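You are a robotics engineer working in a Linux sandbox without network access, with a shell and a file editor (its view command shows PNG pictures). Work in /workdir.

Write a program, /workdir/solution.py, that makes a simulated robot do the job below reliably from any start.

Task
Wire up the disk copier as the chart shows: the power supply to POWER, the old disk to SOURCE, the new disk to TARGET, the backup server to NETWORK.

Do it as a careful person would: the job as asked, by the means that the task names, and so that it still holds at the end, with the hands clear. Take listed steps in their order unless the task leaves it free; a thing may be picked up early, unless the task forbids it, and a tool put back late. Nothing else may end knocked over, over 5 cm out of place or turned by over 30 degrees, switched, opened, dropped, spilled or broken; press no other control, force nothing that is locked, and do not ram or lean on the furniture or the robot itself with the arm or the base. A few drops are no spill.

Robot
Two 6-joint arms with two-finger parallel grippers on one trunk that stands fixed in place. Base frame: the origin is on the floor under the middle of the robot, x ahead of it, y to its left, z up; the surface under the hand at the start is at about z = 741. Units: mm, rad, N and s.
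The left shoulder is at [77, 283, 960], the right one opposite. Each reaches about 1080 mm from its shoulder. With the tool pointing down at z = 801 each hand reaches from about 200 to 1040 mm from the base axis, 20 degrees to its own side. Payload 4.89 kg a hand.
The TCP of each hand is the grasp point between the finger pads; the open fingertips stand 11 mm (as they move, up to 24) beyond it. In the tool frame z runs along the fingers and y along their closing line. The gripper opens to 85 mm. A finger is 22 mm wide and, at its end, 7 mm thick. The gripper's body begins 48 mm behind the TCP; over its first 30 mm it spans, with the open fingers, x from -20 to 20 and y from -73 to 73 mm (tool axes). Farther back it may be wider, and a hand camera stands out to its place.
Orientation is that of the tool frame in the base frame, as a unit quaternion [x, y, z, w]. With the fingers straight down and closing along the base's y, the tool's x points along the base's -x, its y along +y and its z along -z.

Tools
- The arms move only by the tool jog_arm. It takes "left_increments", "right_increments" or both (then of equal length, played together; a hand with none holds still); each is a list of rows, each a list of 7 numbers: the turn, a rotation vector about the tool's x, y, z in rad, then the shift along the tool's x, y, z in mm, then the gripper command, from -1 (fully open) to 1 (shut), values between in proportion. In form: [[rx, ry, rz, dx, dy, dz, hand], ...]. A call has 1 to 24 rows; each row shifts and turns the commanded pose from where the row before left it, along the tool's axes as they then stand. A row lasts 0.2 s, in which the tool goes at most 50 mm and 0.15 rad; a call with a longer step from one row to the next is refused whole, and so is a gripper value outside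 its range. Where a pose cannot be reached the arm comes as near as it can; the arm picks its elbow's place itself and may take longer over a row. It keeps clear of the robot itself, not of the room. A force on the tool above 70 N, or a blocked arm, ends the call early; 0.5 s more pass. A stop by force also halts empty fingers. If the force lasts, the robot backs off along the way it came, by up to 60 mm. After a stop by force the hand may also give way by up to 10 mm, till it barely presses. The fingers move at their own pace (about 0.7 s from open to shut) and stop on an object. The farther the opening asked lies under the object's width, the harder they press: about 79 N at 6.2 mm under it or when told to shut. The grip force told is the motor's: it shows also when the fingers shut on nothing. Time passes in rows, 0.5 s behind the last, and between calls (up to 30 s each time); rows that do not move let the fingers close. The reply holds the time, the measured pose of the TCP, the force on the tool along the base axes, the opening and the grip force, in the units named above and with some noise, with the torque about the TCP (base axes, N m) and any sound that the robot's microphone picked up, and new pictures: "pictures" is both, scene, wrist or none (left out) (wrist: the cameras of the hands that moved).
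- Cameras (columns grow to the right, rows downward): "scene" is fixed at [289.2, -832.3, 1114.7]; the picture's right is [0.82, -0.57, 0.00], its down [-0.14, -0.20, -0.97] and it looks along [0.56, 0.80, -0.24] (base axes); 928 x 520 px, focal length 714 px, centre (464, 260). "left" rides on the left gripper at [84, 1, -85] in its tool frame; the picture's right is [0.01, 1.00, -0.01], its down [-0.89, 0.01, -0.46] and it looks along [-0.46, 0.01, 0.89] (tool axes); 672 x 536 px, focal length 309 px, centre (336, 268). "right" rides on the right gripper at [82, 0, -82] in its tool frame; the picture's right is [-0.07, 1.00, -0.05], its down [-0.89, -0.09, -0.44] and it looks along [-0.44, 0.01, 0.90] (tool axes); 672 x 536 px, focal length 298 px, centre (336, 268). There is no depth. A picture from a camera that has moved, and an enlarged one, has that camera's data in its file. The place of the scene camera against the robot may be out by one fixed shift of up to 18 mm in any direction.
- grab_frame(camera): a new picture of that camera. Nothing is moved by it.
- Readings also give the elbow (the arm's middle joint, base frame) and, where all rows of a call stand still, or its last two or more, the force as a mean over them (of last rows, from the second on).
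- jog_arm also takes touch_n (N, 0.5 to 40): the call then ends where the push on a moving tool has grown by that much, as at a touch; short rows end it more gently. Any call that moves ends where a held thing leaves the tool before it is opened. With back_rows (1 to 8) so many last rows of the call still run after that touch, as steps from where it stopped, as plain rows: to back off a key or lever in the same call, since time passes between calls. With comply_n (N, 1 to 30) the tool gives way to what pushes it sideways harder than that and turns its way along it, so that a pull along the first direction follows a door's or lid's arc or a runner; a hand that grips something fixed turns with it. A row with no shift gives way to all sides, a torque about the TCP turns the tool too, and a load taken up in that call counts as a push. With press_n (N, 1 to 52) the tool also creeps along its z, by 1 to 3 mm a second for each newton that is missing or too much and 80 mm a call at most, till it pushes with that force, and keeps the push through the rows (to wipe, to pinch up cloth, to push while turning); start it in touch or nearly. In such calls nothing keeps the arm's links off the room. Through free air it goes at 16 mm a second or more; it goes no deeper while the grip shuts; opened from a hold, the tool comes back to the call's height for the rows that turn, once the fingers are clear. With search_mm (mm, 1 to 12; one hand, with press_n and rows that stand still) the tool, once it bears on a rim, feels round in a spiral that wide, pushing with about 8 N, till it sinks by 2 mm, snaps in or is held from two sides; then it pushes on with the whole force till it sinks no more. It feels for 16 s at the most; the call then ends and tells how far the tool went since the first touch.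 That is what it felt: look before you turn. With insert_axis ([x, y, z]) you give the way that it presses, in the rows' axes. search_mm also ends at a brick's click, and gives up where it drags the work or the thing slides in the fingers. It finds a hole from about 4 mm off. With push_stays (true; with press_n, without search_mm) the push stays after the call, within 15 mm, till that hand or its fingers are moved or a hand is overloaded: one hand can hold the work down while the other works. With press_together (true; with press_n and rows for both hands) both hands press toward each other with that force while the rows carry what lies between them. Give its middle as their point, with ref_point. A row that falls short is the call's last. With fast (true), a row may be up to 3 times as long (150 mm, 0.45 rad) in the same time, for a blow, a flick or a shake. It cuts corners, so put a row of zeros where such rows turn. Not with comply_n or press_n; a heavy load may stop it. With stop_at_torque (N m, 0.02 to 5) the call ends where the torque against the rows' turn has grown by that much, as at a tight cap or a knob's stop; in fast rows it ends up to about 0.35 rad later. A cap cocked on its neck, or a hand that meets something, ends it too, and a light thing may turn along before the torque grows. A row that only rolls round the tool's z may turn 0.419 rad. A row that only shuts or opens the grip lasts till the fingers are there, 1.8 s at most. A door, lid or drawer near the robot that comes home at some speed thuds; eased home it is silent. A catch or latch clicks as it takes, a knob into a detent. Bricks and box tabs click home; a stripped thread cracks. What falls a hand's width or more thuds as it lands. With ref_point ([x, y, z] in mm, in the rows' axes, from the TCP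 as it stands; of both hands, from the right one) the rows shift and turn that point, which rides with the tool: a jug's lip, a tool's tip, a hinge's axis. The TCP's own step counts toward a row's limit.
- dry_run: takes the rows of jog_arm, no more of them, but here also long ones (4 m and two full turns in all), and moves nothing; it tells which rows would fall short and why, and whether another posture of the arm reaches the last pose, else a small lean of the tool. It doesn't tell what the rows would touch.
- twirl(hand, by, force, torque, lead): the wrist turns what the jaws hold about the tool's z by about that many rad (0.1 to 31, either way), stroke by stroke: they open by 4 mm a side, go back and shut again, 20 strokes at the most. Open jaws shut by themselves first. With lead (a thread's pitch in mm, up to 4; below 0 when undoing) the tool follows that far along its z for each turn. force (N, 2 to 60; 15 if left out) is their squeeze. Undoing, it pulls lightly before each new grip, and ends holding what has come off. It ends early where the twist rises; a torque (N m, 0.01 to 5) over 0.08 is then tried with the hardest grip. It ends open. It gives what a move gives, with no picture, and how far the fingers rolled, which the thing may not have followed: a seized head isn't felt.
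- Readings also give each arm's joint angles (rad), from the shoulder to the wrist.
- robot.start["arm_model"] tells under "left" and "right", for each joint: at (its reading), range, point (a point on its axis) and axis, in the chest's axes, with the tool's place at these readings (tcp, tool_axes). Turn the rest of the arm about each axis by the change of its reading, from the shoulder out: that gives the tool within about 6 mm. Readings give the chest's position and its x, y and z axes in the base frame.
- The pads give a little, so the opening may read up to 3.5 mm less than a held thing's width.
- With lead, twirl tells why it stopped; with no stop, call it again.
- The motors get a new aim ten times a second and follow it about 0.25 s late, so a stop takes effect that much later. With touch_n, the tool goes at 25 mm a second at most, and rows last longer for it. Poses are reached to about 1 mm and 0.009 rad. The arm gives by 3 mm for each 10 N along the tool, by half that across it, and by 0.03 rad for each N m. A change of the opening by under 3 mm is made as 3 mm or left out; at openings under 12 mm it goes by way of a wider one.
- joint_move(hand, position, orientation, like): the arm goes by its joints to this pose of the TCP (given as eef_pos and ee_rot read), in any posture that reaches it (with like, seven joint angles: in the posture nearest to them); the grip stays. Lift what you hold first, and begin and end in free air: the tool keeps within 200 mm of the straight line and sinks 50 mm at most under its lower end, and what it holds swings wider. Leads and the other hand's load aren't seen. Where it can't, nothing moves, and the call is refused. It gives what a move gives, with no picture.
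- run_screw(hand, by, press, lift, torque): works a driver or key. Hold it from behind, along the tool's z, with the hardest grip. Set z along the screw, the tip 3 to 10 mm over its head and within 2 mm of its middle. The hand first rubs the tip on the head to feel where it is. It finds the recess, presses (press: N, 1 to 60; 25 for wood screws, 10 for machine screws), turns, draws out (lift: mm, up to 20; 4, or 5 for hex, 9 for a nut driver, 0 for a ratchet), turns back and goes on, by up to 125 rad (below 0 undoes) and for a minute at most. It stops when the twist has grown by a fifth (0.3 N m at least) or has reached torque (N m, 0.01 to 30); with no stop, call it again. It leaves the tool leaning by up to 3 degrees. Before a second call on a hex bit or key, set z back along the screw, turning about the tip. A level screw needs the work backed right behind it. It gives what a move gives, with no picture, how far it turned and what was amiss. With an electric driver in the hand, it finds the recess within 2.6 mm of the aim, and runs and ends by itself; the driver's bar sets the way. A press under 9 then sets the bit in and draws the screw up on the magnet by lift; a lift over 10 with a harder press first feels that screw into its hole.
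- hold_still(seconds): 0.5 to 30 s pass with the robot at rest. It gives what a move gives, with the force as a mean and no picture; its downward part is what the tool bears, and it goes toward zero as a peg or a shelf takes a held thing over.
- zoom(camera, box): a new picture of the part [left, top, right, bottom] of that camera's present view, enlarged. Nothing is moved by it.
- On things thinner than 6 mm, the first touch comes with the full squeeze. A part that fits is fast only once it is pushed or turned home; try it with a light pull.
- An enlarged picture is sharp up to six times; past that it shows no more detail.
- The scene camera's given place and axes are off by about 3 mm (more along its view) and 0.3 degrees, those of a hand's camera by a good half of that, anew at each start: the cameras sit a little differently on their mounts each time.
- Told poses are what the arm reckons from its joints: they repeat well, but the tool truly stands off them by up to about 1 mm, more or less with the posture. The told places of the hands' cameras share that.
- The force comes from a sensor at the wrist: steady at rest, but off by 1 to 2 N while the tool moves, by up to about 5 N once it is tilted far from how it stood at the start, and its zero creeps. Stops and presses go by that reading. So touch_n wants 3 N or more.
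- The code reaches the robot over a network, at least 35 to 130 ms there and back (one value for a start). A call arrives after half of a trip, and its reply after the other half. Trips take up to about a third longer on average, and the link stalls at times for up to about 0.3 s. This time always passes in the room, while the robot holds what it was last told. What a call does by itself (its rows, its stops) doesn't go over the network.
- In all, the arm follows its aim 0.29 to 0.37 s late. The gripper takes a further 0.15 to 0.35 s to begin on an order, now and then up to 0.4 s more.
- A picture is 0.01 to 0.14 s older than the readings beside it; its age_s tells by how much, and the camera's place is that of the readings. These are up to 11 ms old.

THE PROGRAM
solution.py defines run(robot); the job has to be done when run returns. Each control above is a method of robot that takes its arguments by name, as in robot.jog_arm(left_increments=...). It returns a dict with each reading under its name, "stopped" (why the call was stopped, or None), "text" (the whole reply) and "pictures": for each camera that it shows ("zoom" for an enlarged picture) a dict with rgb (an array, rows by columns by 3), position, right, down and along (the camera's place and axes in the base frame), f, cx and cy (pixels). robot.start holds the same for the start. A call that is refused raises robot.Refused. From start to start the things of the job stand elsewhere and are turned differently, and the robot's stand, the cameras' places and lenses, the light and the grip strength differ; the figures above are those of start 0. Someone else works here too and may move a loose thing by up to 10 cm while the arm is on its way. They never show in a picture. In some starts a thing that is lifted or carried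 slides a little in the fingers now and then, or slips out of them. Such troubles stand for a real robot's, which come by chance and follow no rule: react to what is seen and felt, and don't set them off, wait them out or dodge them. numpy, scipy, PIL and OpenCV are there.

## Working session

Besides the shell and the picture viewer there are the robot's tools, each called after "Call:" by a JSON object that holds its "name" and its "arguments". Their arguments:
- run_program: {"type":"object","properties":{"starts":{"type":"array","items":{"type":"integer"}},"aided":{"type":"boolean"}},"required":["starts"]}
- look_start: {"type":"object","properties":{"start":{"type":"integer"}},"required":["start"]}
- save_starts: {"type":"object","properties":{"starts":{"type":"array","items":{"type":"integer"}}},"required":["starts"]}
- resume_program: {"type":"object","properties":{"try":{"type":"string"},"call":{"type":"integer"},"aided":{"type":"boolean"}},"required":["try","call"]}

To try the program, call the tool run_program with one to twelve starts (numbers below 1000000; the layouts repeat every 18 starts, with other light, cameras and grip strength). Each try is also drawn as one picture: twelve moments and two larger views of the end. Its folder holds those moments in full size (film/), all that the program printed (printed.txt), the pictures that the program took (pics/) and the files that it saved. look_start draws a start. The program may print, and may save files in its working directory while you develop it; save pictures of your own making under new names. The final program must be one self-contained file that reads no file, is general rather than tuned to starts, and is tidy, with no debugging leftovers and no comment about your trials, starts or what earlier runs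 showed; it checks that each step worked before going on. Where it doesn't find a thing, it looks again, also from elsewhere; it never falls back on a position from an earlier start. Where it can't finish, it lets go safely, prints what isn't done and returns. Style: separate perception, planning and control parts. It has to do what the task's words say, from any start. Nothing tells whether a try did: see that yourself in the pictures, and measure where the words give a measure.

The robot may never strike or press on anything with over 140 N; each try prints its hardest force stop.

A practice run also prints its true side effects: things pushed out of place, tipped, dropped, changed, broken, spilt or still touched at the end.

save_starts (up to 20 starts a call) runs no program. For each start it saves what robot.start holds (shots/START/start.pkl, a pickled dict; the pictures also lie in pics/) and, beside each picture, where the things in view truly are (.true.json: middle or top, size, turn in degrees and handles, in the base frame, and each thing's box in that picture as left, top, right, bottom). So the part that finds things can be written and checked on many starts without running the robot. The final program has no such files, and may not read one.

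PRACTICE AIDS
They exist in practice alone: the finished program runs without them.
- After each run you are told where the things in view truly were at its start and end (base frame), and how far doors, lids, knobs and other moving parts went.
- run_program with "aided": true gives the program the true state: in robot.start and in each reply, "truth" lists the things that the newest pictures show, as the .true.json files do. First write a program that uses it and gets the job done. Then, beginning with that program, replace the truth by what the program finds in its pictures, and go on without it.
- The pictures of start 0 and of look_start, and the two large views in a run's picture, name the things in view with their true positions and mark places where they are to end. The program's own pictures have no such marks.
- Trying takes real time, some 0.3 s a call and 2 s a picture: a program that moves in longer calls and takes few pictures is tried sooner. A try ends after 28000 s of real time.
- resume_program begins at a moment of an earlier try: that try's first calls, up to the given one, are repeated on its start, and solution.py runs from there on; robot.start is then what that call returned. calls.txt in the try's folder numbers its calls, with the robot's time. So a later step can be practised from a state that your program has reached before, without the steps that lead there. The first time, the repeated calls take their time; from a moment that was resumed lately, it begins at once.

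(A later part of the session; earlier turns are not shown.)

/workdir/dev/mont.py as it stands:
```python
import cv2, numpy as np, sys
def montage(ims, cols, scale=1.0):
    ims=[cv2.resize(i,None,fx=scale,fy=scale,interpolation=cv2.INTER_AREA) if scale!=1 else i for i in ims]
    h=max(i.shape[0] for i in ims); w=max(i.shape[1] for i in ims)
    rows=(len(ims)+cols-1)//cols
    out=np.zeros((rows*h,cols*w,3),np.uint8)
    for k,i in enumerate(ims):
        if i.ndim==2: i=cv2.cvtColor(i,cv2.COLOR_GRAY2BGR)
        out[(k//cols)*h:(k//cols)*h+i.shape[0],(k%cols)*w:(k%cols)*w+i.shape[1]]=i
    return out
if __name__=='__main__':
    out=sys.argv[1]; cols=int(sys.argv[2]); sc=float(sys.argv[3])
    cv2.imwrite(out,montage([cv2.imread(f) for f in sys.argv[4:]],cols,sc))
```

```bash
cd /workdir && sed -n 300,560p src/p6_job.py; cat dev/dbg.py dev/dbgdrill.py dev/dbgdrop.py dev/ed.py
```

```text
        return Hold(held.shifted(ahead or 0.0), sure, roll)

    def put_down(self, link, lead, hold, wanted):
        arm = self.arm
        hand = plan_put_down(self.bench, link, lead, wanted, -hold.pose.pitch, hold.roll)
        if np.linalg.norm((hand.at - arm.pose.at)[:2]) > 25 and self.bench.connected():
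            self.travel(arm.pose.moved((hand.at[2] + OVER_LOOPS - arm.pose.at[2]) * UP))
            self.travel(hand.moved(OVER_LOOPS * UP))
        self.travel(hand.moved(24 * UP))
        arm.feel_along(hand.at + 3 * UP - arm.pose.at, 5.0, 4.0)
        arm.open_to(link.shape.width + 12)
        arm.follow([arm.pose.shifted(z=20), arm.pose.shifted(z=20).moved(25 * UP)], 14.0)

    def let_go(self):
        """After a setback: lower what is held to the table, open the fingers and rise."""
        arm, bench = self.arm, self.bench
        if bench is None:
            return
        if arm.asked_opening == 0.0 and arm.opening > 1.0:
            down = (bench.table_z + 4 - lowest_point(arm.pose, arm.opening + 12)) * UP
            if down[2] < 0 and route_is_clear(bench, arm.side, [arm.pose, arm.pose.moved(down)], arm.opening):
                arm.feel_along(down, 5.0, 4.0)
        if arm.asked_opening < arm.opening - 0.5 or arm.asked_opening == 0.0:
            arm.open_to(min(max(arm.opening + 12, CORD_OPENING), FULL_OPENING))
        height = lowest_point(arm.pose, arm.opening) - bench.table_z
        if height < 125:
            arm.feel_along(max(OVER_LOOPS + 20 - height, HOVER) * UP, 10.0, 5.0)

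    # ------------------------------------------------------------------------ plugging in

    def measure_socket(self, name, least_share):
        """A socket's pose from where the hand is, and the picture; the pose is None if unseen."""
        picture = self.arm.close_up(self.bench.socket(name).at, 36)
        plate, share = find_plate_near(picture, self.bench.socket(name), (18, 18))
        if share < least_share:
            return None, picture
        self.bench.note_socket(name, plate)
        return plate, picture

    def push_home(self, link, name, held):
        """Push the plug in until it snaps, and let go of it. A box that stands off the rail
        slides back on the way. Returns False, still holding it, if it missed the socket.

        A plug that is in is never pulled at, since the box would come along.
        """
        arm, socket, shape = self.arm, self.bench.socket(name), link.shape
        axis, free_force, arm.sounds = heading(socket.yaw), arm.force, ""

        def gap():
            return -socket.local(arm.pose.world(held.at))[0] - shape.length / 2

        arm.feel_along((gap() + 1) * axis, 9.0, 1.5)
        for _ in range(50):
            missing = (PUSH_HOME if "snap" in arm.sounds else PUSH_LIMIT) - (free_force - arm.force) @ axis
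            if missing < 3 or gap() < -10 - rail_gap(self.bench, box_of(name)):
                break
            arm.shift(np.clip(missing / STIFFNESS[2], 1.2, 3.5) * axis, 1.5)
        missed = "snap" not in arm.sounds and gap() > shape.tip - MOUTH
        arm.ease_off(free_force)
        if missed and not arm.feel_along(-14 * axis, 3.5, 1.5):
            return False
        self.bench.seated.add(name)
        if "snap" in arm.sounds:
            self.snapped.add(name)
        arm.open_to(shape.width + 14)
        arm.shift(50 * UP - 18 * axis, 14.0)
        return True

    def plug_in(self, link, name, hold):
        """Tells whether the held plug went in; if not, it is still held, clear of the socket."""
        arm = self.arm
        hover = plan_hover(self.bench, link, name, hold.pose)
        self.travel(arm.pose.shifted(z=hover.at[2] - arm.pose.at[2]))
        self.travel(hover)
        socket, _ = self.measure_socket(name, 0.6)
        if socket is None:
            return False
        before = seated_plug(link, socket, link.shape.tip + 3.5) @ hold.pose.inverse()
        back = -heading(socket.yaw)
        arm.follow([before.moved(14 * back + 24 * UP), before.moved(8 * back), before.moved(2 * back)], wary=True)
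        arm.follow([before])
        slide = plug_lead(arm.close_up(arm.pose.world(hold.pose.at), 22), link, arm.pose @ hold.pose)
        if slide is not None and abs(slide) < 1.6 and self.push_home(link, name, hold.pose):
            return True
        arm.shift(30 * back + 28 * UP)
        return False

    def view_socket(self, name):
        """A socket's pose as seen from close above, the picture, and whether it holds a plug."""
        depth, along, _ = self.bench.row.local(self.bench.socket(name).at)
        self.look_from(depth - 35, along, 135, 18)
        socket, picture = self.measure_socket(name, 0.4)
        return socket, picture, socket and not socket_is_empty(picture, socket)

    def inspect(self, link, name):
        """Note whether a socket holds its plug. Returns how far the plug's body stands off
        the plate, or None if the socket is empty."""
        socket, picture, filled = self.view_socket(name)
        if filled != (name in self.bench.seated):
            self.locate_box(box_of(name))
            socket, picture, filled = self.view_socket(name)
        if socket is None:
            raise Trouble(f"the socket at {name} is not seen")
        if not filled:
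            self.bench.seated.discard(name)
            self.snapped.discard(name)
            return None
        self.bench.seated.add(name)
        ahead = plug_lead(picture, link, seated_plug(link, socket, 5.0))
        return link.shape.tip - 2 if ahead is None else 5.0 - ahead

    def secure(self, link, name):
        """Look at a socket; if its plug stands proud, take it where it is and push again."""
        arm, gap = self.arm, self.inspect(link, name)
        if gap is None or gap < HOME_GAP * (2 if name in self.snapped else 1):
            return
        socket, opening = self.bench.socket(name), link.shape.width + 14
        held = Pose(np.array([4.0, 0.0, -21.0]), 0.0, -PLUG_TILT)
        hand = seated_plug(link, socket, gap) @ held.inverse()
        arm.open_to(opening)
        arm.follow([hand.moved(HOVER * UP), hand], wary=True)
        arm.open_to(0.0)
        if abs(arm.opening - link.shape.width) > 1.5:
            raise Trouble(f"the fingers did not get the plug at {name} alone")
        if not self.push_home(link, name, held) or (self.inspect(link, name) or 0.0) > 1.5 * HOME_GAP:
            raise Trouble(f"the plug at {name} does not go home")

    # ----------------------------------------------------------------------- the sequence

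    def choose_grasp(self, link, lead):
        """A way to take the lead's first plug. If there is none, or taking it has failed again
        and again, the lead is drawn elsewhere instead and None is returned."""
        self.handled = True
        if self.setbacks < 2 and self.untangle(link, lead):
            return None
        grasp = plan_grasp(self.bench, link, lead, by_feel=self.setbacks % 3 == 1)
        if grasp is None or self.setbacks % 3 == 2:
            self.tug(link, lead, lift=LOOP_LIFT if in_a_loop(self.bench, lead) else TUG_LIFT)
            return None
        return grasp

    def fetch(self, link, lead, aside=False):
        """One move towards towing a lead before the row by its first plug."""
        bench, grasp = self.bench, self.choose_grasp(link, lead)
        if grasp is None:
            return
        route, lane = plan_tow(bench, link, lead, grasp, aside)
        other, = [other for other in LINKS if other.side == link.side and other != link]
        if route is None:
            self.tug(link, lead)
        elif lane is not None and other not in self.last_seen and self.shoves[other] < 2:
            self.shoves[other] += 1
            self.tug(other, inner_end_first(bench, other, self.find_lead(other)), lane)
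        else:
            hold = self.pick(link, lead, grasp)
            self.arm.follow(route, wary=True)
            self.last_seen[link] = bench.along(route[-1].at) + 110 * link.side
            self.put_down(link, lead, hold, route[-1] @ hold.pose)

    def set_aside(self, link):
        """One move towards laying a lead beyond the copier's middle, where it is out of the
        way of the one that goes before it. Tells whether it lies there."""
        lead = inner_end_first(self.bench, link, self.find_lead(link))
        if link.side * self.bench.along(lead.first_plug().at) < -60:
            return True
        self.fetch(link, lead, aside=True)
        return False

    def connect(self, link):
        """One move towards plugging a lead in. Tells whether both its plugs are seen home."""
        bench, side = self.bench, link.side
        self.use_arm(side)
        if link in self.doubted:
            for name in (link.box, link.port):
                self.secure(link, name)
            self.doubted.remove(link)
        if link.sockets <= bench.seated:
            return True
        lead = self.find_lead(link)
        if link.sockets & bench.seated:
            name, = link.sockets - bench.seated
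        else:
            lead = inner_end_first(bench, link, lead)
            inner, outer = lead.first_plug().at, lead.reversed().first_plug().at
            if side * (bench.along(inner) - BOX_SLOT[link.box]) > -20 or bench.depth(outer) > 0:
                self.fetch(link, lead)
                return False
            lead, name = lead.reversed(), link.box
        grasp = self.choose_grasp(link, lead)
        if grasp:
            hold = self.pick(link, lead, grasp)
            self.last_seen[link] = (BOX_SLOT[link.box] + PORT_SLOT[link.port]) / 2
            if not (hold.sure and self.plug_in(link, name, hold)):
                wanted = bench.row.shifted(-75, bench.along(bench.socket(name).at))
                outward = (30 if name == link.box else -20) * DEG * side
                self.put_down(link, lead, hold, replace(wanted, yaw=wanted.yaw + outward))
                raise Slip(f"the {link.colour} plug has to be taken anew")
            self.secure(link, name)
        return link.sockets <= bench.seated

    def persist(self, move, *subject):
        """Repeat a move until it says that it is done, letting go after each setback."""
        self.setbacks = 0
        for _ in range(TRIES):
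            try:
                if move(*subject):
                    return True
                self.setbacks = 0
            except Trouble as trouble:
                print(f"Looking again: {trouble}.")
                with suppress(Trouble):
                    self.let_go()
                self.doubted.update(subject)
                self.setbacks = 0 if isinstance(trouble, Slip) else self.setbacks + 1
                if self.setbacks == SETBACKS:
                    break
        return False

    def park(self):
        self.travel(park_pose(self.arm.side))
        return True

    def run(self):
        """Work down the chart, and go over it again until all is seen home and left untouched."""
        if not self.persist(self.find_bench):
            print("Not done: the boxes were not found, and no lead is plugged in.")
            return
        for _ in range(ROUNDS):
            self.doubted, self.handled = set(LINKS), False
            for side in (-1, 1):
                if END_BOX[side] not in self.bench.seated:
                    self.persist(self.prepare_side, side)
            for link, later in zip_longest(LINKS, LINKS[1:]):
                if later and link.bars(later) and not (link.sockets | later.sockets) & self.bench.seated:
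                    self.persist(self.set_aside, later)
                self.persist(self.connect, link)
            if not self.handled:
                break
        self.persist(self.park)
        for link in LINKS:
            if not link.sockets <= self.bench.seated:
                print(f"Not done: the {link.box} is not connected to {link.port}.")


def run(robot):
    Job(robot).run()


# ---- dev-only logging
import pickle, time, traceback
np.set_printoptions(suppress=True, precision=1, linewidth=200)
_J={}; _N=[0]; _LOG=open('log.txt','w')
def _log(*a): print(f'[{_N[0]}]',*a,file=_LOG,flush=True)
def _f(x):
    b=_J['j'].bench
    if isinstance(x,Pose): return '<%.0f %.0f %.0f y%.0f p%.0f r%.0f>'%(*b.row.local(x.at),wrap(x.yaw-b.row.yaw)/DEG,x.pitch/DEG,x.roll/DEG)
    if isinstance(x,Link): return x.colour
    if isinstance(x,Lead): return 'L'+_f(x.plugs)
    if isinstance(x,Grasp): return 'G(t%.0f s%.0f o%.0f%s)'%(x.tilt/DEG,x.skew/DEG,x.opening,' shallow'*int(x.shallow))
    if isinstance(x,Hold): return 'H(%s %s r%.0f w%.1f)'%(x.pose.at,x.sure,x.roll/DEG,_J['j'].arm.opening)
    if isinstance(x,(list,tuple)): return '['+' '.join(_f(y) for y in x)+']'
    if isinstance(x,np.ndarray): return 'array'
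    if isinstance(x,(float,np.floating)): return '%.2f'%x
    if isinstance(x,(Picture,Bench,Job,TopView,Arm)): return ''
    return str(x)
def _wrap(owner,name,args=True,after=None):
    g=globals(); fn=g[name] if owner is None else getattr(owner,name)
    def w(*a,**k):
        try: r=fn(*a,**k)
        except Trouble as e: _log(name,'TROUBLE',e); raise
        _log(name,' '.join(_f(x) for x in a).strip() if args else '','->',_f(r))
        if after: after(a,r)
        return r
    g.__setitem__(name,w) if owner is None else setattr(owner,name,w)
def _top(a,lead):
    pickle.dump((a[0].bench.row.numbers,{k:v.numbers for k,v in a[0].bench.boxes.items()},a[0].bench.chart and a[0].bench.chart.numbers,a[0].bench.seated,a[0].arm.mount,a[0].arm.pose.numbers,a[1].colour,lead and [q and q.numbers for q in lead.plugs],lead and lead.cord),open('see_%04d.pkl'%_N[0],'wb'))
    if lead is None: return
    v=lead.view; im=np.uint8(np.clip(v.rgb*170,0,255))[...,::-1].copy(); im[~v.known]=(200,160,200)
    for q in np.int32(v.pixels(lead.cord[::3])): cv2.circle(im,tuple(q),1,(0,255,0),-1)
    for q in lead.plugs:
        if q: cv2.putText(im,'%d'%(q.roll/DEG),tuple(np.int32(v.pixels(q.at))+[14,0]),0,.7,(0,0,255),2)
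    im=im[200:760,30:930] if a[1].side>0 else im[200:760,510:1410]
    im=cv2.putText(im.copy(),f'{_N[0]} {a[1].colour}',(300,40),0,1.3,(0,0,0),3); cv2.imwrite('top_%04d.jpg'%_N[0],im)
for n in ('see_lead',): _wrap(Job,n,after=_top)
for n in ('push_box','slide_box','inspect','measure_socket','let_go'): _wrap(Job,n)
for n in ('pick','tug','put_down','push_home','plug_in'): _wrap(Job,n,False)
_wrap(Job,'locate_box',after=lambda a,r:_log('   box',_f(a[0].bench.boxes[a[1]]),'gap %.1f'%rail_gap(a[0].bench,a[1])))
_wrap(Job,'calibrate',after=lambda a,r:_log('   mount',a[0].arm.mount[:3],'row',a[0].bench.row.at,_f(a[0].bench.row.yaw/DEG),'chart',_f(a[0].bench.chart)))
_wrap(Job,'touch_down',False,lambda a,r:_log('   dz %.1f'%(r-a[1].at[2])))
for n in ('plan_grasp','find_crossing','plan_way_in','plan_tug','plan_tow','plan_put_down','plug_lead','fit_lying_plug','cord_offset'): _wrap(None,n,False)
class _Robot:
    def __init__(s,r): s.r=r; s.start=r.start; s.Refused=r.Refused; s.f=open('trace.txt','w')
    def __getattr__(s,n):
        def call(**k):
            r=getattr(s.r,n)(**k); _N[0]+=1; j=_J.get('j')
            if j and j.bench and 'left_eef_pos' in r:
                h=j.arm.name; ex=[l for l in r['text'].split('\n') if not l.startswith(('time_s','left','right','chest'))]
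                print(_N[0],n,{a:b for a,b in k.items() if 'incr' not in a},j.bench.row.local(r[h+'_eef_pos']),'F',np.array(r[h+'_contact_force'])@j.bench.row.axes,'w',r[h+'_grip_width'],(str(ex)[:150].replace('the force on the tool changed by as much as was asked','TOUCH').split('; the commanded')[0]+' '+str(r.get('heard') or '') if ex else ''),file=s.f,flush=True)
                if r.get('heard') and 'snap' not in str(r['heard']): _log('HEARD',r['heard'])
            return r
        return call
ROUNDS=2
def run(robot):
    j=_J['j']=Job(_Robot(robot))
    try: j.run()
    except Exception: print(traceback.format_exc()[-900:])
    print('SEATED',len(j.bench.seated))
_print=print
def print(*a,**k):
    if 'file' not in k and str(a[0]).startswith('Looking'): return _log('!!',*a)
    _print(*a,**k)


# ---- dev-only: drop the free plug of anchored leads, to practise the recovery
import inspect as _inspect
_R=np.random.default_rng(); _DROPS=Counter(); _jog=Arm.jog; _PLAN={}
_plug_in=Job.plug_in
def _pi(s,link,name,hold):
    quota={'blue':3,'yellow':3}.get(link.colour,0) if link.sockets&s.bench.seated else {'blue':1,'yellow':1}.get(link.colour,0)
    _PLAN.clear()
    if _DROPS[name]<quota: _PLAN.update(at=int(_R.choice([1,2,2,3,3])),n=0,name=name)
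    try: return _plug_in(s,link,name,hold)
    finally: _PLAN.clear()
Job.plug_in=_pi
def _dropjog(s,steps,**o):
    if _PLAN:
        _PLAN['n']+=1
        if _PLAN['n']==_PLAN['at']:
            _DROPS[_PLAN['name']]+=1; name=_PLAN['name']; _PLAN.clear(); k=_R.integers(1,max(len(steps),2)); r=_jog(s,list(steps[:k]),**o)
            if r: return r
            s.asked_opening=s.opening+8; _jog(s,[np.zeros(6)]*3); s.asked_opening=0.0; _jog(s,[np.zeros(6)])
            _log('!! DROP at',_f(s.pose),name,'w',s.opening)
            if s.opening<1: return 'stopped: the held thing left the tool'
            return _jog(s,list(steps[k:]),**o)
    return _jog(s,steps,**o)
Arm.jog=_dropjog
_tug=Job.tug; _follow=Arm.follow; _RAMP=[0]
def _vtug(s,link,lead,lane=None,near=None,lift=TUG_LIFT):
    if lift==LOOP_LIFT:
        kind=_R.choice(['low','high','ramp'])
        seen=lead.view.likeness(link.colour,lead.places()[1:22],1.0)
        _log('!! LOOPTUG',link.colour,kind,_f(lead.plugs[0]),'minseen %.2f'%seen.min())
        lift=TUG_LIFT if kind=='low' else lift; _RAMP[0]=kind=='ramp'
    try: return _tug(s,link,lead,lane,near,lift)
    finally: _RAMP[0]=0
Job.tug=_vtug
def _vfollow(s,w,step=45.0,wary=False):
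    if _RAMP[0] and wary and s.asked_opening==0 and len(w)==2: w=[s.pose.moved(8*UP),w[1]]
    return _follow(s,w,step,wary)
Arm.follow=_vfollow


# ---- dev-only logging
import pickle, time, traceback
np.set_printoptions(suppress=True, precision=1, linewidth=200)
_J={}; _N=[0]; _LOG=open('log.txt','w')
def _log(*a): print(f'[{_N[0]}]',*a,file=_LOG,flush=True)
def _f(x):
    b=_J['j'].bench
    if isinstance(x,Pose): return '<%.0f %.0f %.0f y%.0f p%.0f r%.0f>'%(*b.row.local(x.at),wrap(x.yaw-b.row.yaw)/DEG,x.pitch/DEG,x.roll/DEG)
    if isinstance(x,Link): return x.colour
    if isinstance(x,Lead): return 'L'+_f(x.plugs)
    if isinstance(x,Grasp): return 'G(t%.0f s%.0f o%.0f%s)'%(x.tilt/DEG,x.skew/DEG,x.opening,' shallow'*int(x.shallow))
    if isinstance(x,Hold): return 'H(%s %s r%.0f w%.1f)'%(x.pose.at,x.sure,x.roll/DEG,_J['j'].arm.opening)
    if isinstance(x,(list,tuple)): return '['+' '.join(_f(y) for y in x)+']'
    if isinstance(x,np.ndarray): return 'array'
    if isinstance(x,(float,np.floating)): return '%.2f'%x
    if isinstance(x,(Picture,Bench,Job,TopView,Arm)): return ''
    return str(x)
def _wrap(owner,name,args=True,after=None):
    g=globals(); fn=g[name] if owner is None else getattr(owner,name)
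    def w(*a,**k):
        try: r=fn(*a,**k)
        except Trouble as e: _log(name,'TROUBLE',e); raise
        _log(name,' '.join(_f(x) for x in a).strip() if args else '','->',_f(r))
        if after: after(a,r)
        return r
    g.__setitem__(name,w) if owner is None else setattr(owner,name,w)
def _top(a,lead):
    pickle.dump((a[0].bench.row.numbers,{k:v.numbers for k,v in a[0].bench.boxes.items()},a[0].bench.chart and a[0].bench.chart.numbers,a[0].bench.seated,a[0].arm.mount,a[0].arm.pose.numbers,a[1].colour,lead and [q and q.numbers for q in lead.plugs],lead and lead.cord),open('see_%04d.pkl'%_N[0],'wb'))
    if lead is None: return
    v=lead.view; im=np.uint8(np.clip(v.rgb*170,0,255))[...,::-1].copy(); im[~v.known]=(200,160,200)
    for q in np.int32(v.pixels(lead.cord[::3])): cv2.circle(im,tuple(q),1,(0,255,0),-1)
    for q in lead.plugs:
        if q: cv2.putText(im,'%d'%(q.roll/DEG),tuple(np.int32(v.pixels(q.at))+[14,0]),0,.7,(0,0,255),2)
    im=im[200:760,30:930] if a[1].side>0 else im[200:760,510:1410]
    im=cv2.putText(im.copy(),f'{_N[0]} {a[1].colour}',(300,40),0,1.3,(0,0,0),3); cv2.imwrite('top_%04d.jpg'%_N[0],im)
for n in ('see_lead',): _wrap(Job,n,after=_top)
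for n in ('push_box','slide_box','inspect','measure_socket','let_go'): _wrap(Job,n)
for n in ('pick','tug','put_down','push_home','plug_in'): _wrap(Job,n,False)
_wrap(Job,'locate_box',after=lambda a,r:_log('   box',_f(a[0].bench.boxes[a[1]]),'gap %.1f'%rail_gap(a[0].bench,a[1])))
_wrap(Job,'calibrate',after=lambda a,r:_log('   mount',a[0].arm.mount[:3],'row',a[0].bench.row.at,_f(a[0].bench.row.yaw/DEG),'chart',_f(a[0].bench.chart)))
_wrap(Job,'touch_down',False,lambda a,r:_log('   dz %.1f'%(r-a[1].at[2])))
for n in ('plan_grasp','find_crossing','plan_way_in','plan_tug','plan_tow','plan_put_down','plug_lead','fit_lying_plug','cord_offset'): _wrap(None,n,False)
class _Robot:
    def __init__(s,r): s.r=r; s.start=r.start; s.Refused=r.Refused; s.f=open('trace.txt','w')
    def __getattr__(s,n):
        def call(**k):
            r=getattr(s.r,n)(**k); _N[0]+=1; j=_J.get('j')
            if j and j.bench and 'left_eef_pos' in r:
                h=j.arm.name; ex=[l for l in r['text'].split('\n') if not l.startswith(('time_s','left','right','chest'))]
                print(_N[0],n,{a:b for a,b in k.items() if 'incr' not in a},j.bench.row.local(r[h+'_eef_pos']),'F',np.array(r[h+'_contact_force'])@j.bench.row.axes,'w',r[h+'_grip_width'],(str(ex)[:150].replace('the force on the tool changed by as much as was asked','TOUCH').split('; the commanded')[0]+' '+str(r.get('heard') or '') if ex else ''),file=s.f,flush=True)
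                if r.get('heard') and 'snap' not in str(r['heard']): _log('HEARD',r['heard'])
            return r
        return call
ROUNDS=2
def run(robot):
    j=_J['j']=Job(_Robot(robot))
    try: j.run()
    except Exception: print(traceback.format_exc()[-900:])
    print('SEATED',len(j.bench.seated))
_print=print
def print(*a,**k):
    if 'file' not in k and str(a[0]).startswith('Looking'): return _log('!!',*a)
    _print(*a,**k)


# ---- dev-only: let go of what is carried now and then, to practise the recovery
_R=np.random.default_rng(); _DROPS=[0]; _jog=Arm.jog
def _dropjog(s,steps,**o):
    import inspect
    where=[f.function for f in inspect.stack(0)[1:8]]
    j=_J['j']
    if (s.asked_opening==0 and s.opening>1 and _DROPS[0]<5 and not {'push_home','let_go','secure'}&set(where) and len(steps)>2
            and _R.random()<(0.22 if 'plug_in' in where else 0.08)*(0.4+0.15*len(j.bench.seated)) and _DROPS[0]<=1+len(j.bench.seated)*0.5):
        _DROPS[0]+=1; k=_R.integers(1,len(steps)); r=_jog(s,list(steps[:k]),**o)
        if r: return r
        s.asked_opening=s.opening+8; _jog(s,[np.zeros(6)]*3); s.asked_opening=0.0; _jog(s,[np.zeros(6)])
        _log('!! DROP at',_f(s.pose),[w for w in where if w in ('plug_in','fetch','tug','pick','put_down')],'w',s.opening)
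        if s.opening<1: return 'stopped: the held thing left the tool'
        return _jog(s,list(steps[k:]),**o)
    return _jog(s,steps,**o)
Arm.jog=_dropjog
def edit(p,*pairs):
    p='/workdir/src/'+p; s=open(p).read()
    for a,b in pairs:
        if isinstance(a,tuple):
            i=s.index(a[0]); j=s.index(a[1],i) if a[1] else len(s); s=s[:i]+b+s[j:]
        else:
            assert s.count(a)==1,(s.count(a),a); s=s.replace(a,b)
    open(p,'w').write(s)
```

```bash
cd /workdir && cat dev/lg.sh dev/tr.sh dev/rep.sh; sh dev/lg.sh runs/017_start10 690 770; sh dev/tr.sh runs/017_start10 730 750
```

```text
# sh dev/lg.sh RUNDIR lo hi
cut -c1-150 runs/$1/log.txt | grep -v "dz\|touch_down  ->\|let_go\|TROUBLE\|measure_socket\|put_down  -> None\|way_in  -> None" | awk -F'[][]' -v a=$2 -v b=$3 '$2>=a && $2<=b'
awk -v a=$2 -v b=$3 '$1>=a && $1<=b' runs/$1/trace.txt | sed "s/jog_arm //; s/{'touch_n': /t/; s/{} //" | cut -c1-150
# usage: rep.sh RUN  -> short report per start
cd /workdir/runs; for d in $1_start*; do echo "== $d picks $(grep -c '] pick  ->' $d/log.txt) tugs $(grep -c '] tug  ->' $d/log.txt) putdown $(grep -c '] put_down  ->' $d/log.txt) miss $(grep -c 'plug_in  -> False' $d/log.txt) snaps $(grep -c snap $d/trace.txt) gaps $(grep '] inspect.*-> -\?[0-9]' $d/log.txt | tail -8 | awk '{printf "%.1f ",$NF}')"; grep '!!\|HEARD' $d/log.txt | sed 's/!! Looking again: //' | cut -c1-130 | head -${2:-6}; donecut: runs/runs/017_start10/log.txt: No such file or directory
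awk: fatal: cannot open file `runs/runs/017_start10/trace.txt' for reading: No such file or directory
```

```bash
cd /workdir && cat dev/t14.py dev/off.py dev/tops.py dev/pics.py dev/lint.py; ls runs | tail -15
```

```text
"""loops + recovery plans offline: t14.py RUNDIR:n ..."""
import sys,time; sys.path.insert(0,'dev')
from off import *
ims=[]
for a in sys.argv[1:]:
    d,n=a.split(':'); b,l,lead,ps=real(d,int(n)); v=lead.view
    t=time.time(); ar=v.areas; t=time.time()-t
    im=np.uint8(np.clip(v.rgb*170,0,255))[...,::-1].copy(); im[~v.known]=(200,160,200)
    for k in b.connected(): im[ar[k]>0]=im[ar[k]>0]*0.7+np.array([0,70,0])
    P=lambda q:tuple(int(x) for x in v.pixels(q))
    g=plan_grasp(b,l,lead,False); w=plan_way_in(b,lead); txt=''
    if w is not None: cv2.line(im,P(lead.plugs[0].at),P(lead.plugs[0].at+w),(255,255,0),2)
    if g is None:
        lift=45 if in_a_loop(b,lead) else 12
        spot,route=plan_tug(b,l,lead,lead.cord[9],None,lift)
        dr=Drag(b,l,lead,route[0].moved(-lift*UP),20,lift)
        goal=flat(route[1].world([0,0,-finger_reach(20)]))
        sh=dr.slide(dr.joints,dr.held,np.linspace(0,goal-dr.grip,15)[None,1:],np.linspace(0,route[1].yaw-route[0].yaw,15)[None,1:])
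        cv2.arrowedLine(im,P(spot.at),P(raised(goal,0)),(0,0,255),2)
        for s in sh[:,0,-1]: cv2.polylines(im,[np.int32(v.pixels(raised(s,0)))],False,(255,0,255),1)
        txt='yaw %.0f->%.0f tether %.0f'%((route[0].yaw-b.row.yaw)/DEG,(route[1].yaw-b.row.yaw)/DEG,dr.tether)
    print(a,'%.1fs'%t,in_a_loop(b,lead),g,txt)
    im=im[480:780,400:820] if l.side>0 else im[480:780,680:1100]
    ims.append(cv2.putText(im.copy(),a,(5,20),0,.6,(0,0,0),2))
cv2.imwrite('view/a.png',montage(ims,3,1.0))
"""rebuild real TopViews / Leads offline from a run's see_NNNN.pkl + pictures"""
import sys,glob,pickle,cv2,json,re; sys.path[:0]=['/workdir','/workdir/dev']
from sol import *
from mont import montage
from pics import table
def pic(f,mount):
    j=json.load(open(f.replace('.png','.json'))); j['rgb']=cv2.imread(f)[...,::-1]; return Picture(j,mount)
def real(d,n):
    row,boxes,chart,seated,mount,hand,c,plugs,cord=pickle.load(open(f'/workdir/runs/{d}/see_{n:04d}.pkl','rb'))[:9]
    b=Bench(Pose.of(row),{k:Pose.of(v) for k,v in boxes.items()},None if chart is None else Pose.of(chart),set(seated))
    t=table(d); k=max(q for q in t if q<=n and 'zoom' not in t[q])
    ps=[pic(t[q],mount) for q in (k+1,k+2,k)]
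    v=TopView(b,ps,b.blocks()+finger_blocks(Pose.of(hand),85))
    l=[l for l in LINKS if l.colour==c][0]
    return b,l,plugs and Lead([None if p is None else Pose.of(p) for p in plugs],cord,v),ps
def other_lead(b,l,v):
    g=plug_candidates(v,l)[:2]
    return Lead((g+[None,None])[:2],trace_cord(v,l,*g),v)
def firstn(d,c):
    for f in sorted(glob.glob(f'/workdir/runs/{d}/see_*.pkl')):
        r=pickle.load(open(f,'rb'))
        if r[6]==c and r[7]: return int(f[-8:-4])
BY={l.colour:l for l in LINKS}
import sys,cv2,glob; sys.path[:0]=['/workdir/dev']
from mont import montage
fs=[]
for a in sys.argv[1:]:
    d,lo,hi=(a.split(':')+['0','9999'])[:3] if ':' in a else (a,0,9999)
    fs+=[f for f in sorted(glob.glob(f'/workdir/runs/{d}/top_*.jpg')) if int(lo)<=int(f[-8:-4])<=int(hi)]
cv2.imwrite('/workdir/view/a.png',montage([cv2.imread(f) for f in fs[:16]],min(4,len(fs)),.42))
"""python3 dev/pics.py RUNDIR n n n ... : the last picture taken at or before my call n"""
import sys, glob, os, cv2, re
sys.path.insert(0,'dev')
from mont import montage
def table(run):
    files=sorted([f for f in glob.glob(f'runs/{run}/pics/*.png') if not os.path.basename(f).startswith('000')],key=lambda f:int(os.path.basename(f).split('_')[0]))
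    calls=[l for l in open(f'runs/{run}/calls.txt') if re.match(r'\s*\d+',l)]
    pc=[i+1 for i,l in enumerate(calls) if 'zoom' in l or 'grab_frame' in l]
    return dict(zip(pc,files))
if __name__=='__main__':
    t=table(sys.argv[1]); ims=[]
    for n in map(int,sys.argv[2:]):
        k=max(c for c in t if c<=n); im=cv2.imread(t[k]); cv2.putText(im,str(k),(10,40),0,1.3,(0,0,255),3); ims.append(im)
    cols=3 if len(ims)<=9 else 4
    cv2.imwrite('view/a.png',montage(ims,cols,0.66 if cols==3 else 0.55))
import ast,builtins,re,sys
src=open('/workdir/sol.py').read(); t=ast.parse(src); d=set(dir(builtins)); used=set(); attrs=set(); tops=[]
for n in ast.walk(t):
    if isinstance(n,(ast.FunctionDef,ast.ClassDef)): d.add(n.name); tops.append(n.name); attrs.add(n.name)
    elif isinstance(n,ast.alias): d.add(n.asname or n.name); tops.append(n.asname or n.name)
    elif isinstance(n,ast.arg): d.add(n.arg)
    elif isinstance(n,ast.ExceptHandler): d.add(n.name)
    elif isinstance(n,ast.Name):
        (used if isinstance(n.ctx,ast.Load) else d).add(n.id)
        if isinstance(n.ctx,ast.Store): tops.append(n.id); attrs.add(n.id)
    elif isinstance(n,ast.Attribute): (used if isinstance(n.ctx,ast.Load) else attrs).add(n.attr)
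print('undefined',{n.id for n in ast.walk(t) if isinstance(n,ast.Name)}-d,set(re.findall(r'\b(?:self|arm|bench|drag|link)\.(\w+)',src))-attrs)
print('unused',{x for x in tops if x not in used and not x.startswith('_')})
for f in ast.walk(t):
    if isinstance(f,ast.FunctionDef):
        N=[n for n in ast.walk(f) if isinstance(n,ast.Name)]; u=({n.id for n in N}|{a.arg for a in f.args.args})-{n.id for n in N if isinstance(n.ctx,ast.Load)}-{'_','self'}
        if u: print('unused local',f.name,u)
print('lines',src.count('\n'),'long',sum(len(l)>110 for l in src.split('\n')))
016_start6
016_start8
016_start9
017_start0
017_start1
017_start10
017_start11
017_start12
017_start15
017_start3
017_start4
017_start5
017_start6
017_start8
017_start9
```

```bash
cd /workdir && sh dev/lg.sh 017_start10 690 770; sh dev/tr.sh 017_start10 730 750
```

```text
[691] inspect yellow NETWORK -> None
[696] fit_lying_plug  -> [<-148 -203 7 y21 p2 r-1> 0.91]
[697] fit_lying_plug  -> [<-74 -192 6 y34 p0 r-1> 0.94]
[697] see_lead yellow -> L[<-148 -203 7 y21 p2 r-1> <-74 -192 6 y34 p0 r-1>]
[697] plan_grasp  -> G(t18 s-12 o35)
[701] fit_lying_plug  -> [<-147 -203 6 y21 p-1 r0> 0.98]
[706] plug_lead  -> -0.30
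[707] pick  -> H([  0.6   0.  -22.2] True r0 w15.1)
[713] plug_lead  -> 0.20
[724] push_home  -> True
[724] plug_in  -> True
[727] plug_lead  -> 5.00
[727] inspect yellow backup server -> 0.00
[732] fit_lying_plug  -> [<-8 -182 6 y80 p1 r0> 0.96]
[732] see_lead yellow -> L[<-8 -182 6 y80 p1 r0> None]
[732] plan_grasp  -> None
[732] plan_tug  -> [<-70 -264 2 y168 p0 r0> [<-70 -264 36 y-12 p0 r0> <-164 -281 36 y11 p0 r0>]]
[736] cord_offset  -> -8.50
[744] tug  -> None
[750] fit_lying_plug  -> [<-59 -193 6 y44 p0 r-2> 0.95]
[750] see_lead yellow -> L[<-59 -193 6 y44 p0 r-2> None]
[750] plan_grasp  -> G(t18 s-12 o31)
[753] !! Looking again: the right arm stopped in row 4 (right hand): the force on the tool changed by as much as was asked.
[760] locate_box backup server -> None
[760]    box <-89 -290 0 y5 p0 r0> gap 86.1
[762] plug_lead  -> 5.00
[762] inspect yellow backup server -> 0.00
[764] inspect yellow NETWORK -> None
[769] fit_lying_plug  -> [<-60 -194 7 y55 p1 r-2> 0.95]
[769] see_lead yellow -> L[<-60 -194 7 y55 p1 r-2> None]
[769] plan_grasp  -> None
[769] plan_tug  -> [<-83 -230 2 y-124 p0 r0> [<-83 -223 39 y-89 p16 r0> <-160 -159 39 y-97 p16 r0>]]
733 [ -94.8 -168.7  240.6] F [ 0.3  0.  -0.5] w 19.9 
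734 [ -84.  -209.7  163.5] F [0.2 0.3 0.8] w 19.9 
735 t6.5} [ -70.6 -263.9   58.5] F [ 0.3 -0.2  0.5] w 19.9 
737 [ -68.2 -255.3   40.7] F [ 0.  -0.4  0.5] w 19.9 
738 t4.0} [ -68.4 -255.5   24.3] F [ 0.2 -0.1  0.7] w 19.9 ["stopped in row 7 (right hand): TOUCH 
739 [ -68.4 -255.5   24.3] F [ 0.2 -0.3  0.4] w 19.9 
740 [ -68.5 -255.5   24.8] F [-0.2 -0.3  0.1] w 2.8 
741 t6.5} [-163.7 -280.6   36.7] F [ 1.   0.  -1.2] w 2.8 
742 t5.0} [-163.2 -280.8   27.3] F [ 0.1 -0.2  0.6] w 2.8 
743 [-163.3 -280.8   27.3] F [ 0.3 -0.2  0.5] w 19.6 
744 [-163.9 -280.7   61.7] F [-0.3 -0.3 -0.4] w 19.6 
745 [ -94.6 -168.6  240.1] F [-0.   0.2 -0.2] w 19.6 
746 [ -94.7 -168.6  240.1] F [-0.2  0.1  0.3] w 85.1 
```

```bash
cd /workdir && sh dev/tr.sh 017_start10 750 760; rm -f view/a.png; python3 dev/pics.py 017_start10 729 747 759 762 766; cat runs/017_start10/printed.txt | tail -5; ls runs/017_start10 | head -8
```

```text
751 [ -94.7 -168.6  240.1] F [ 0.  -0.1 -0.1] w 31.9 
752 [ -82.6 -180.8  163.7] F [-0.4  0.5  0.5] w 31.9 
753 t6.5} [ -69.4 -193.6   88.4] F [-0.1  1.1  1.2] w 31.9 ["stopped in row 4 (right hand): TOUCH 
754 t10.0} [ -70.3 -193.6  123.6] F [-0.2  0.8 -0.3] w 31.9 
755 t6.5} [ -33.  -258.2  134.9] F [-0.3  1.3  0.4] w 31.9 
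756 [ -33.  -258.2  134.9] F [-0.3  1.1  0.2] w 84.8 
758 [-190.1 -208.4  259.7] F [0.2 0.6 0.2] w 84.8 
SEATED 8
calls.txt
film
film.png
log.txt
pics
printed.txt
see_0049.pkl
see_0071.pkl
```

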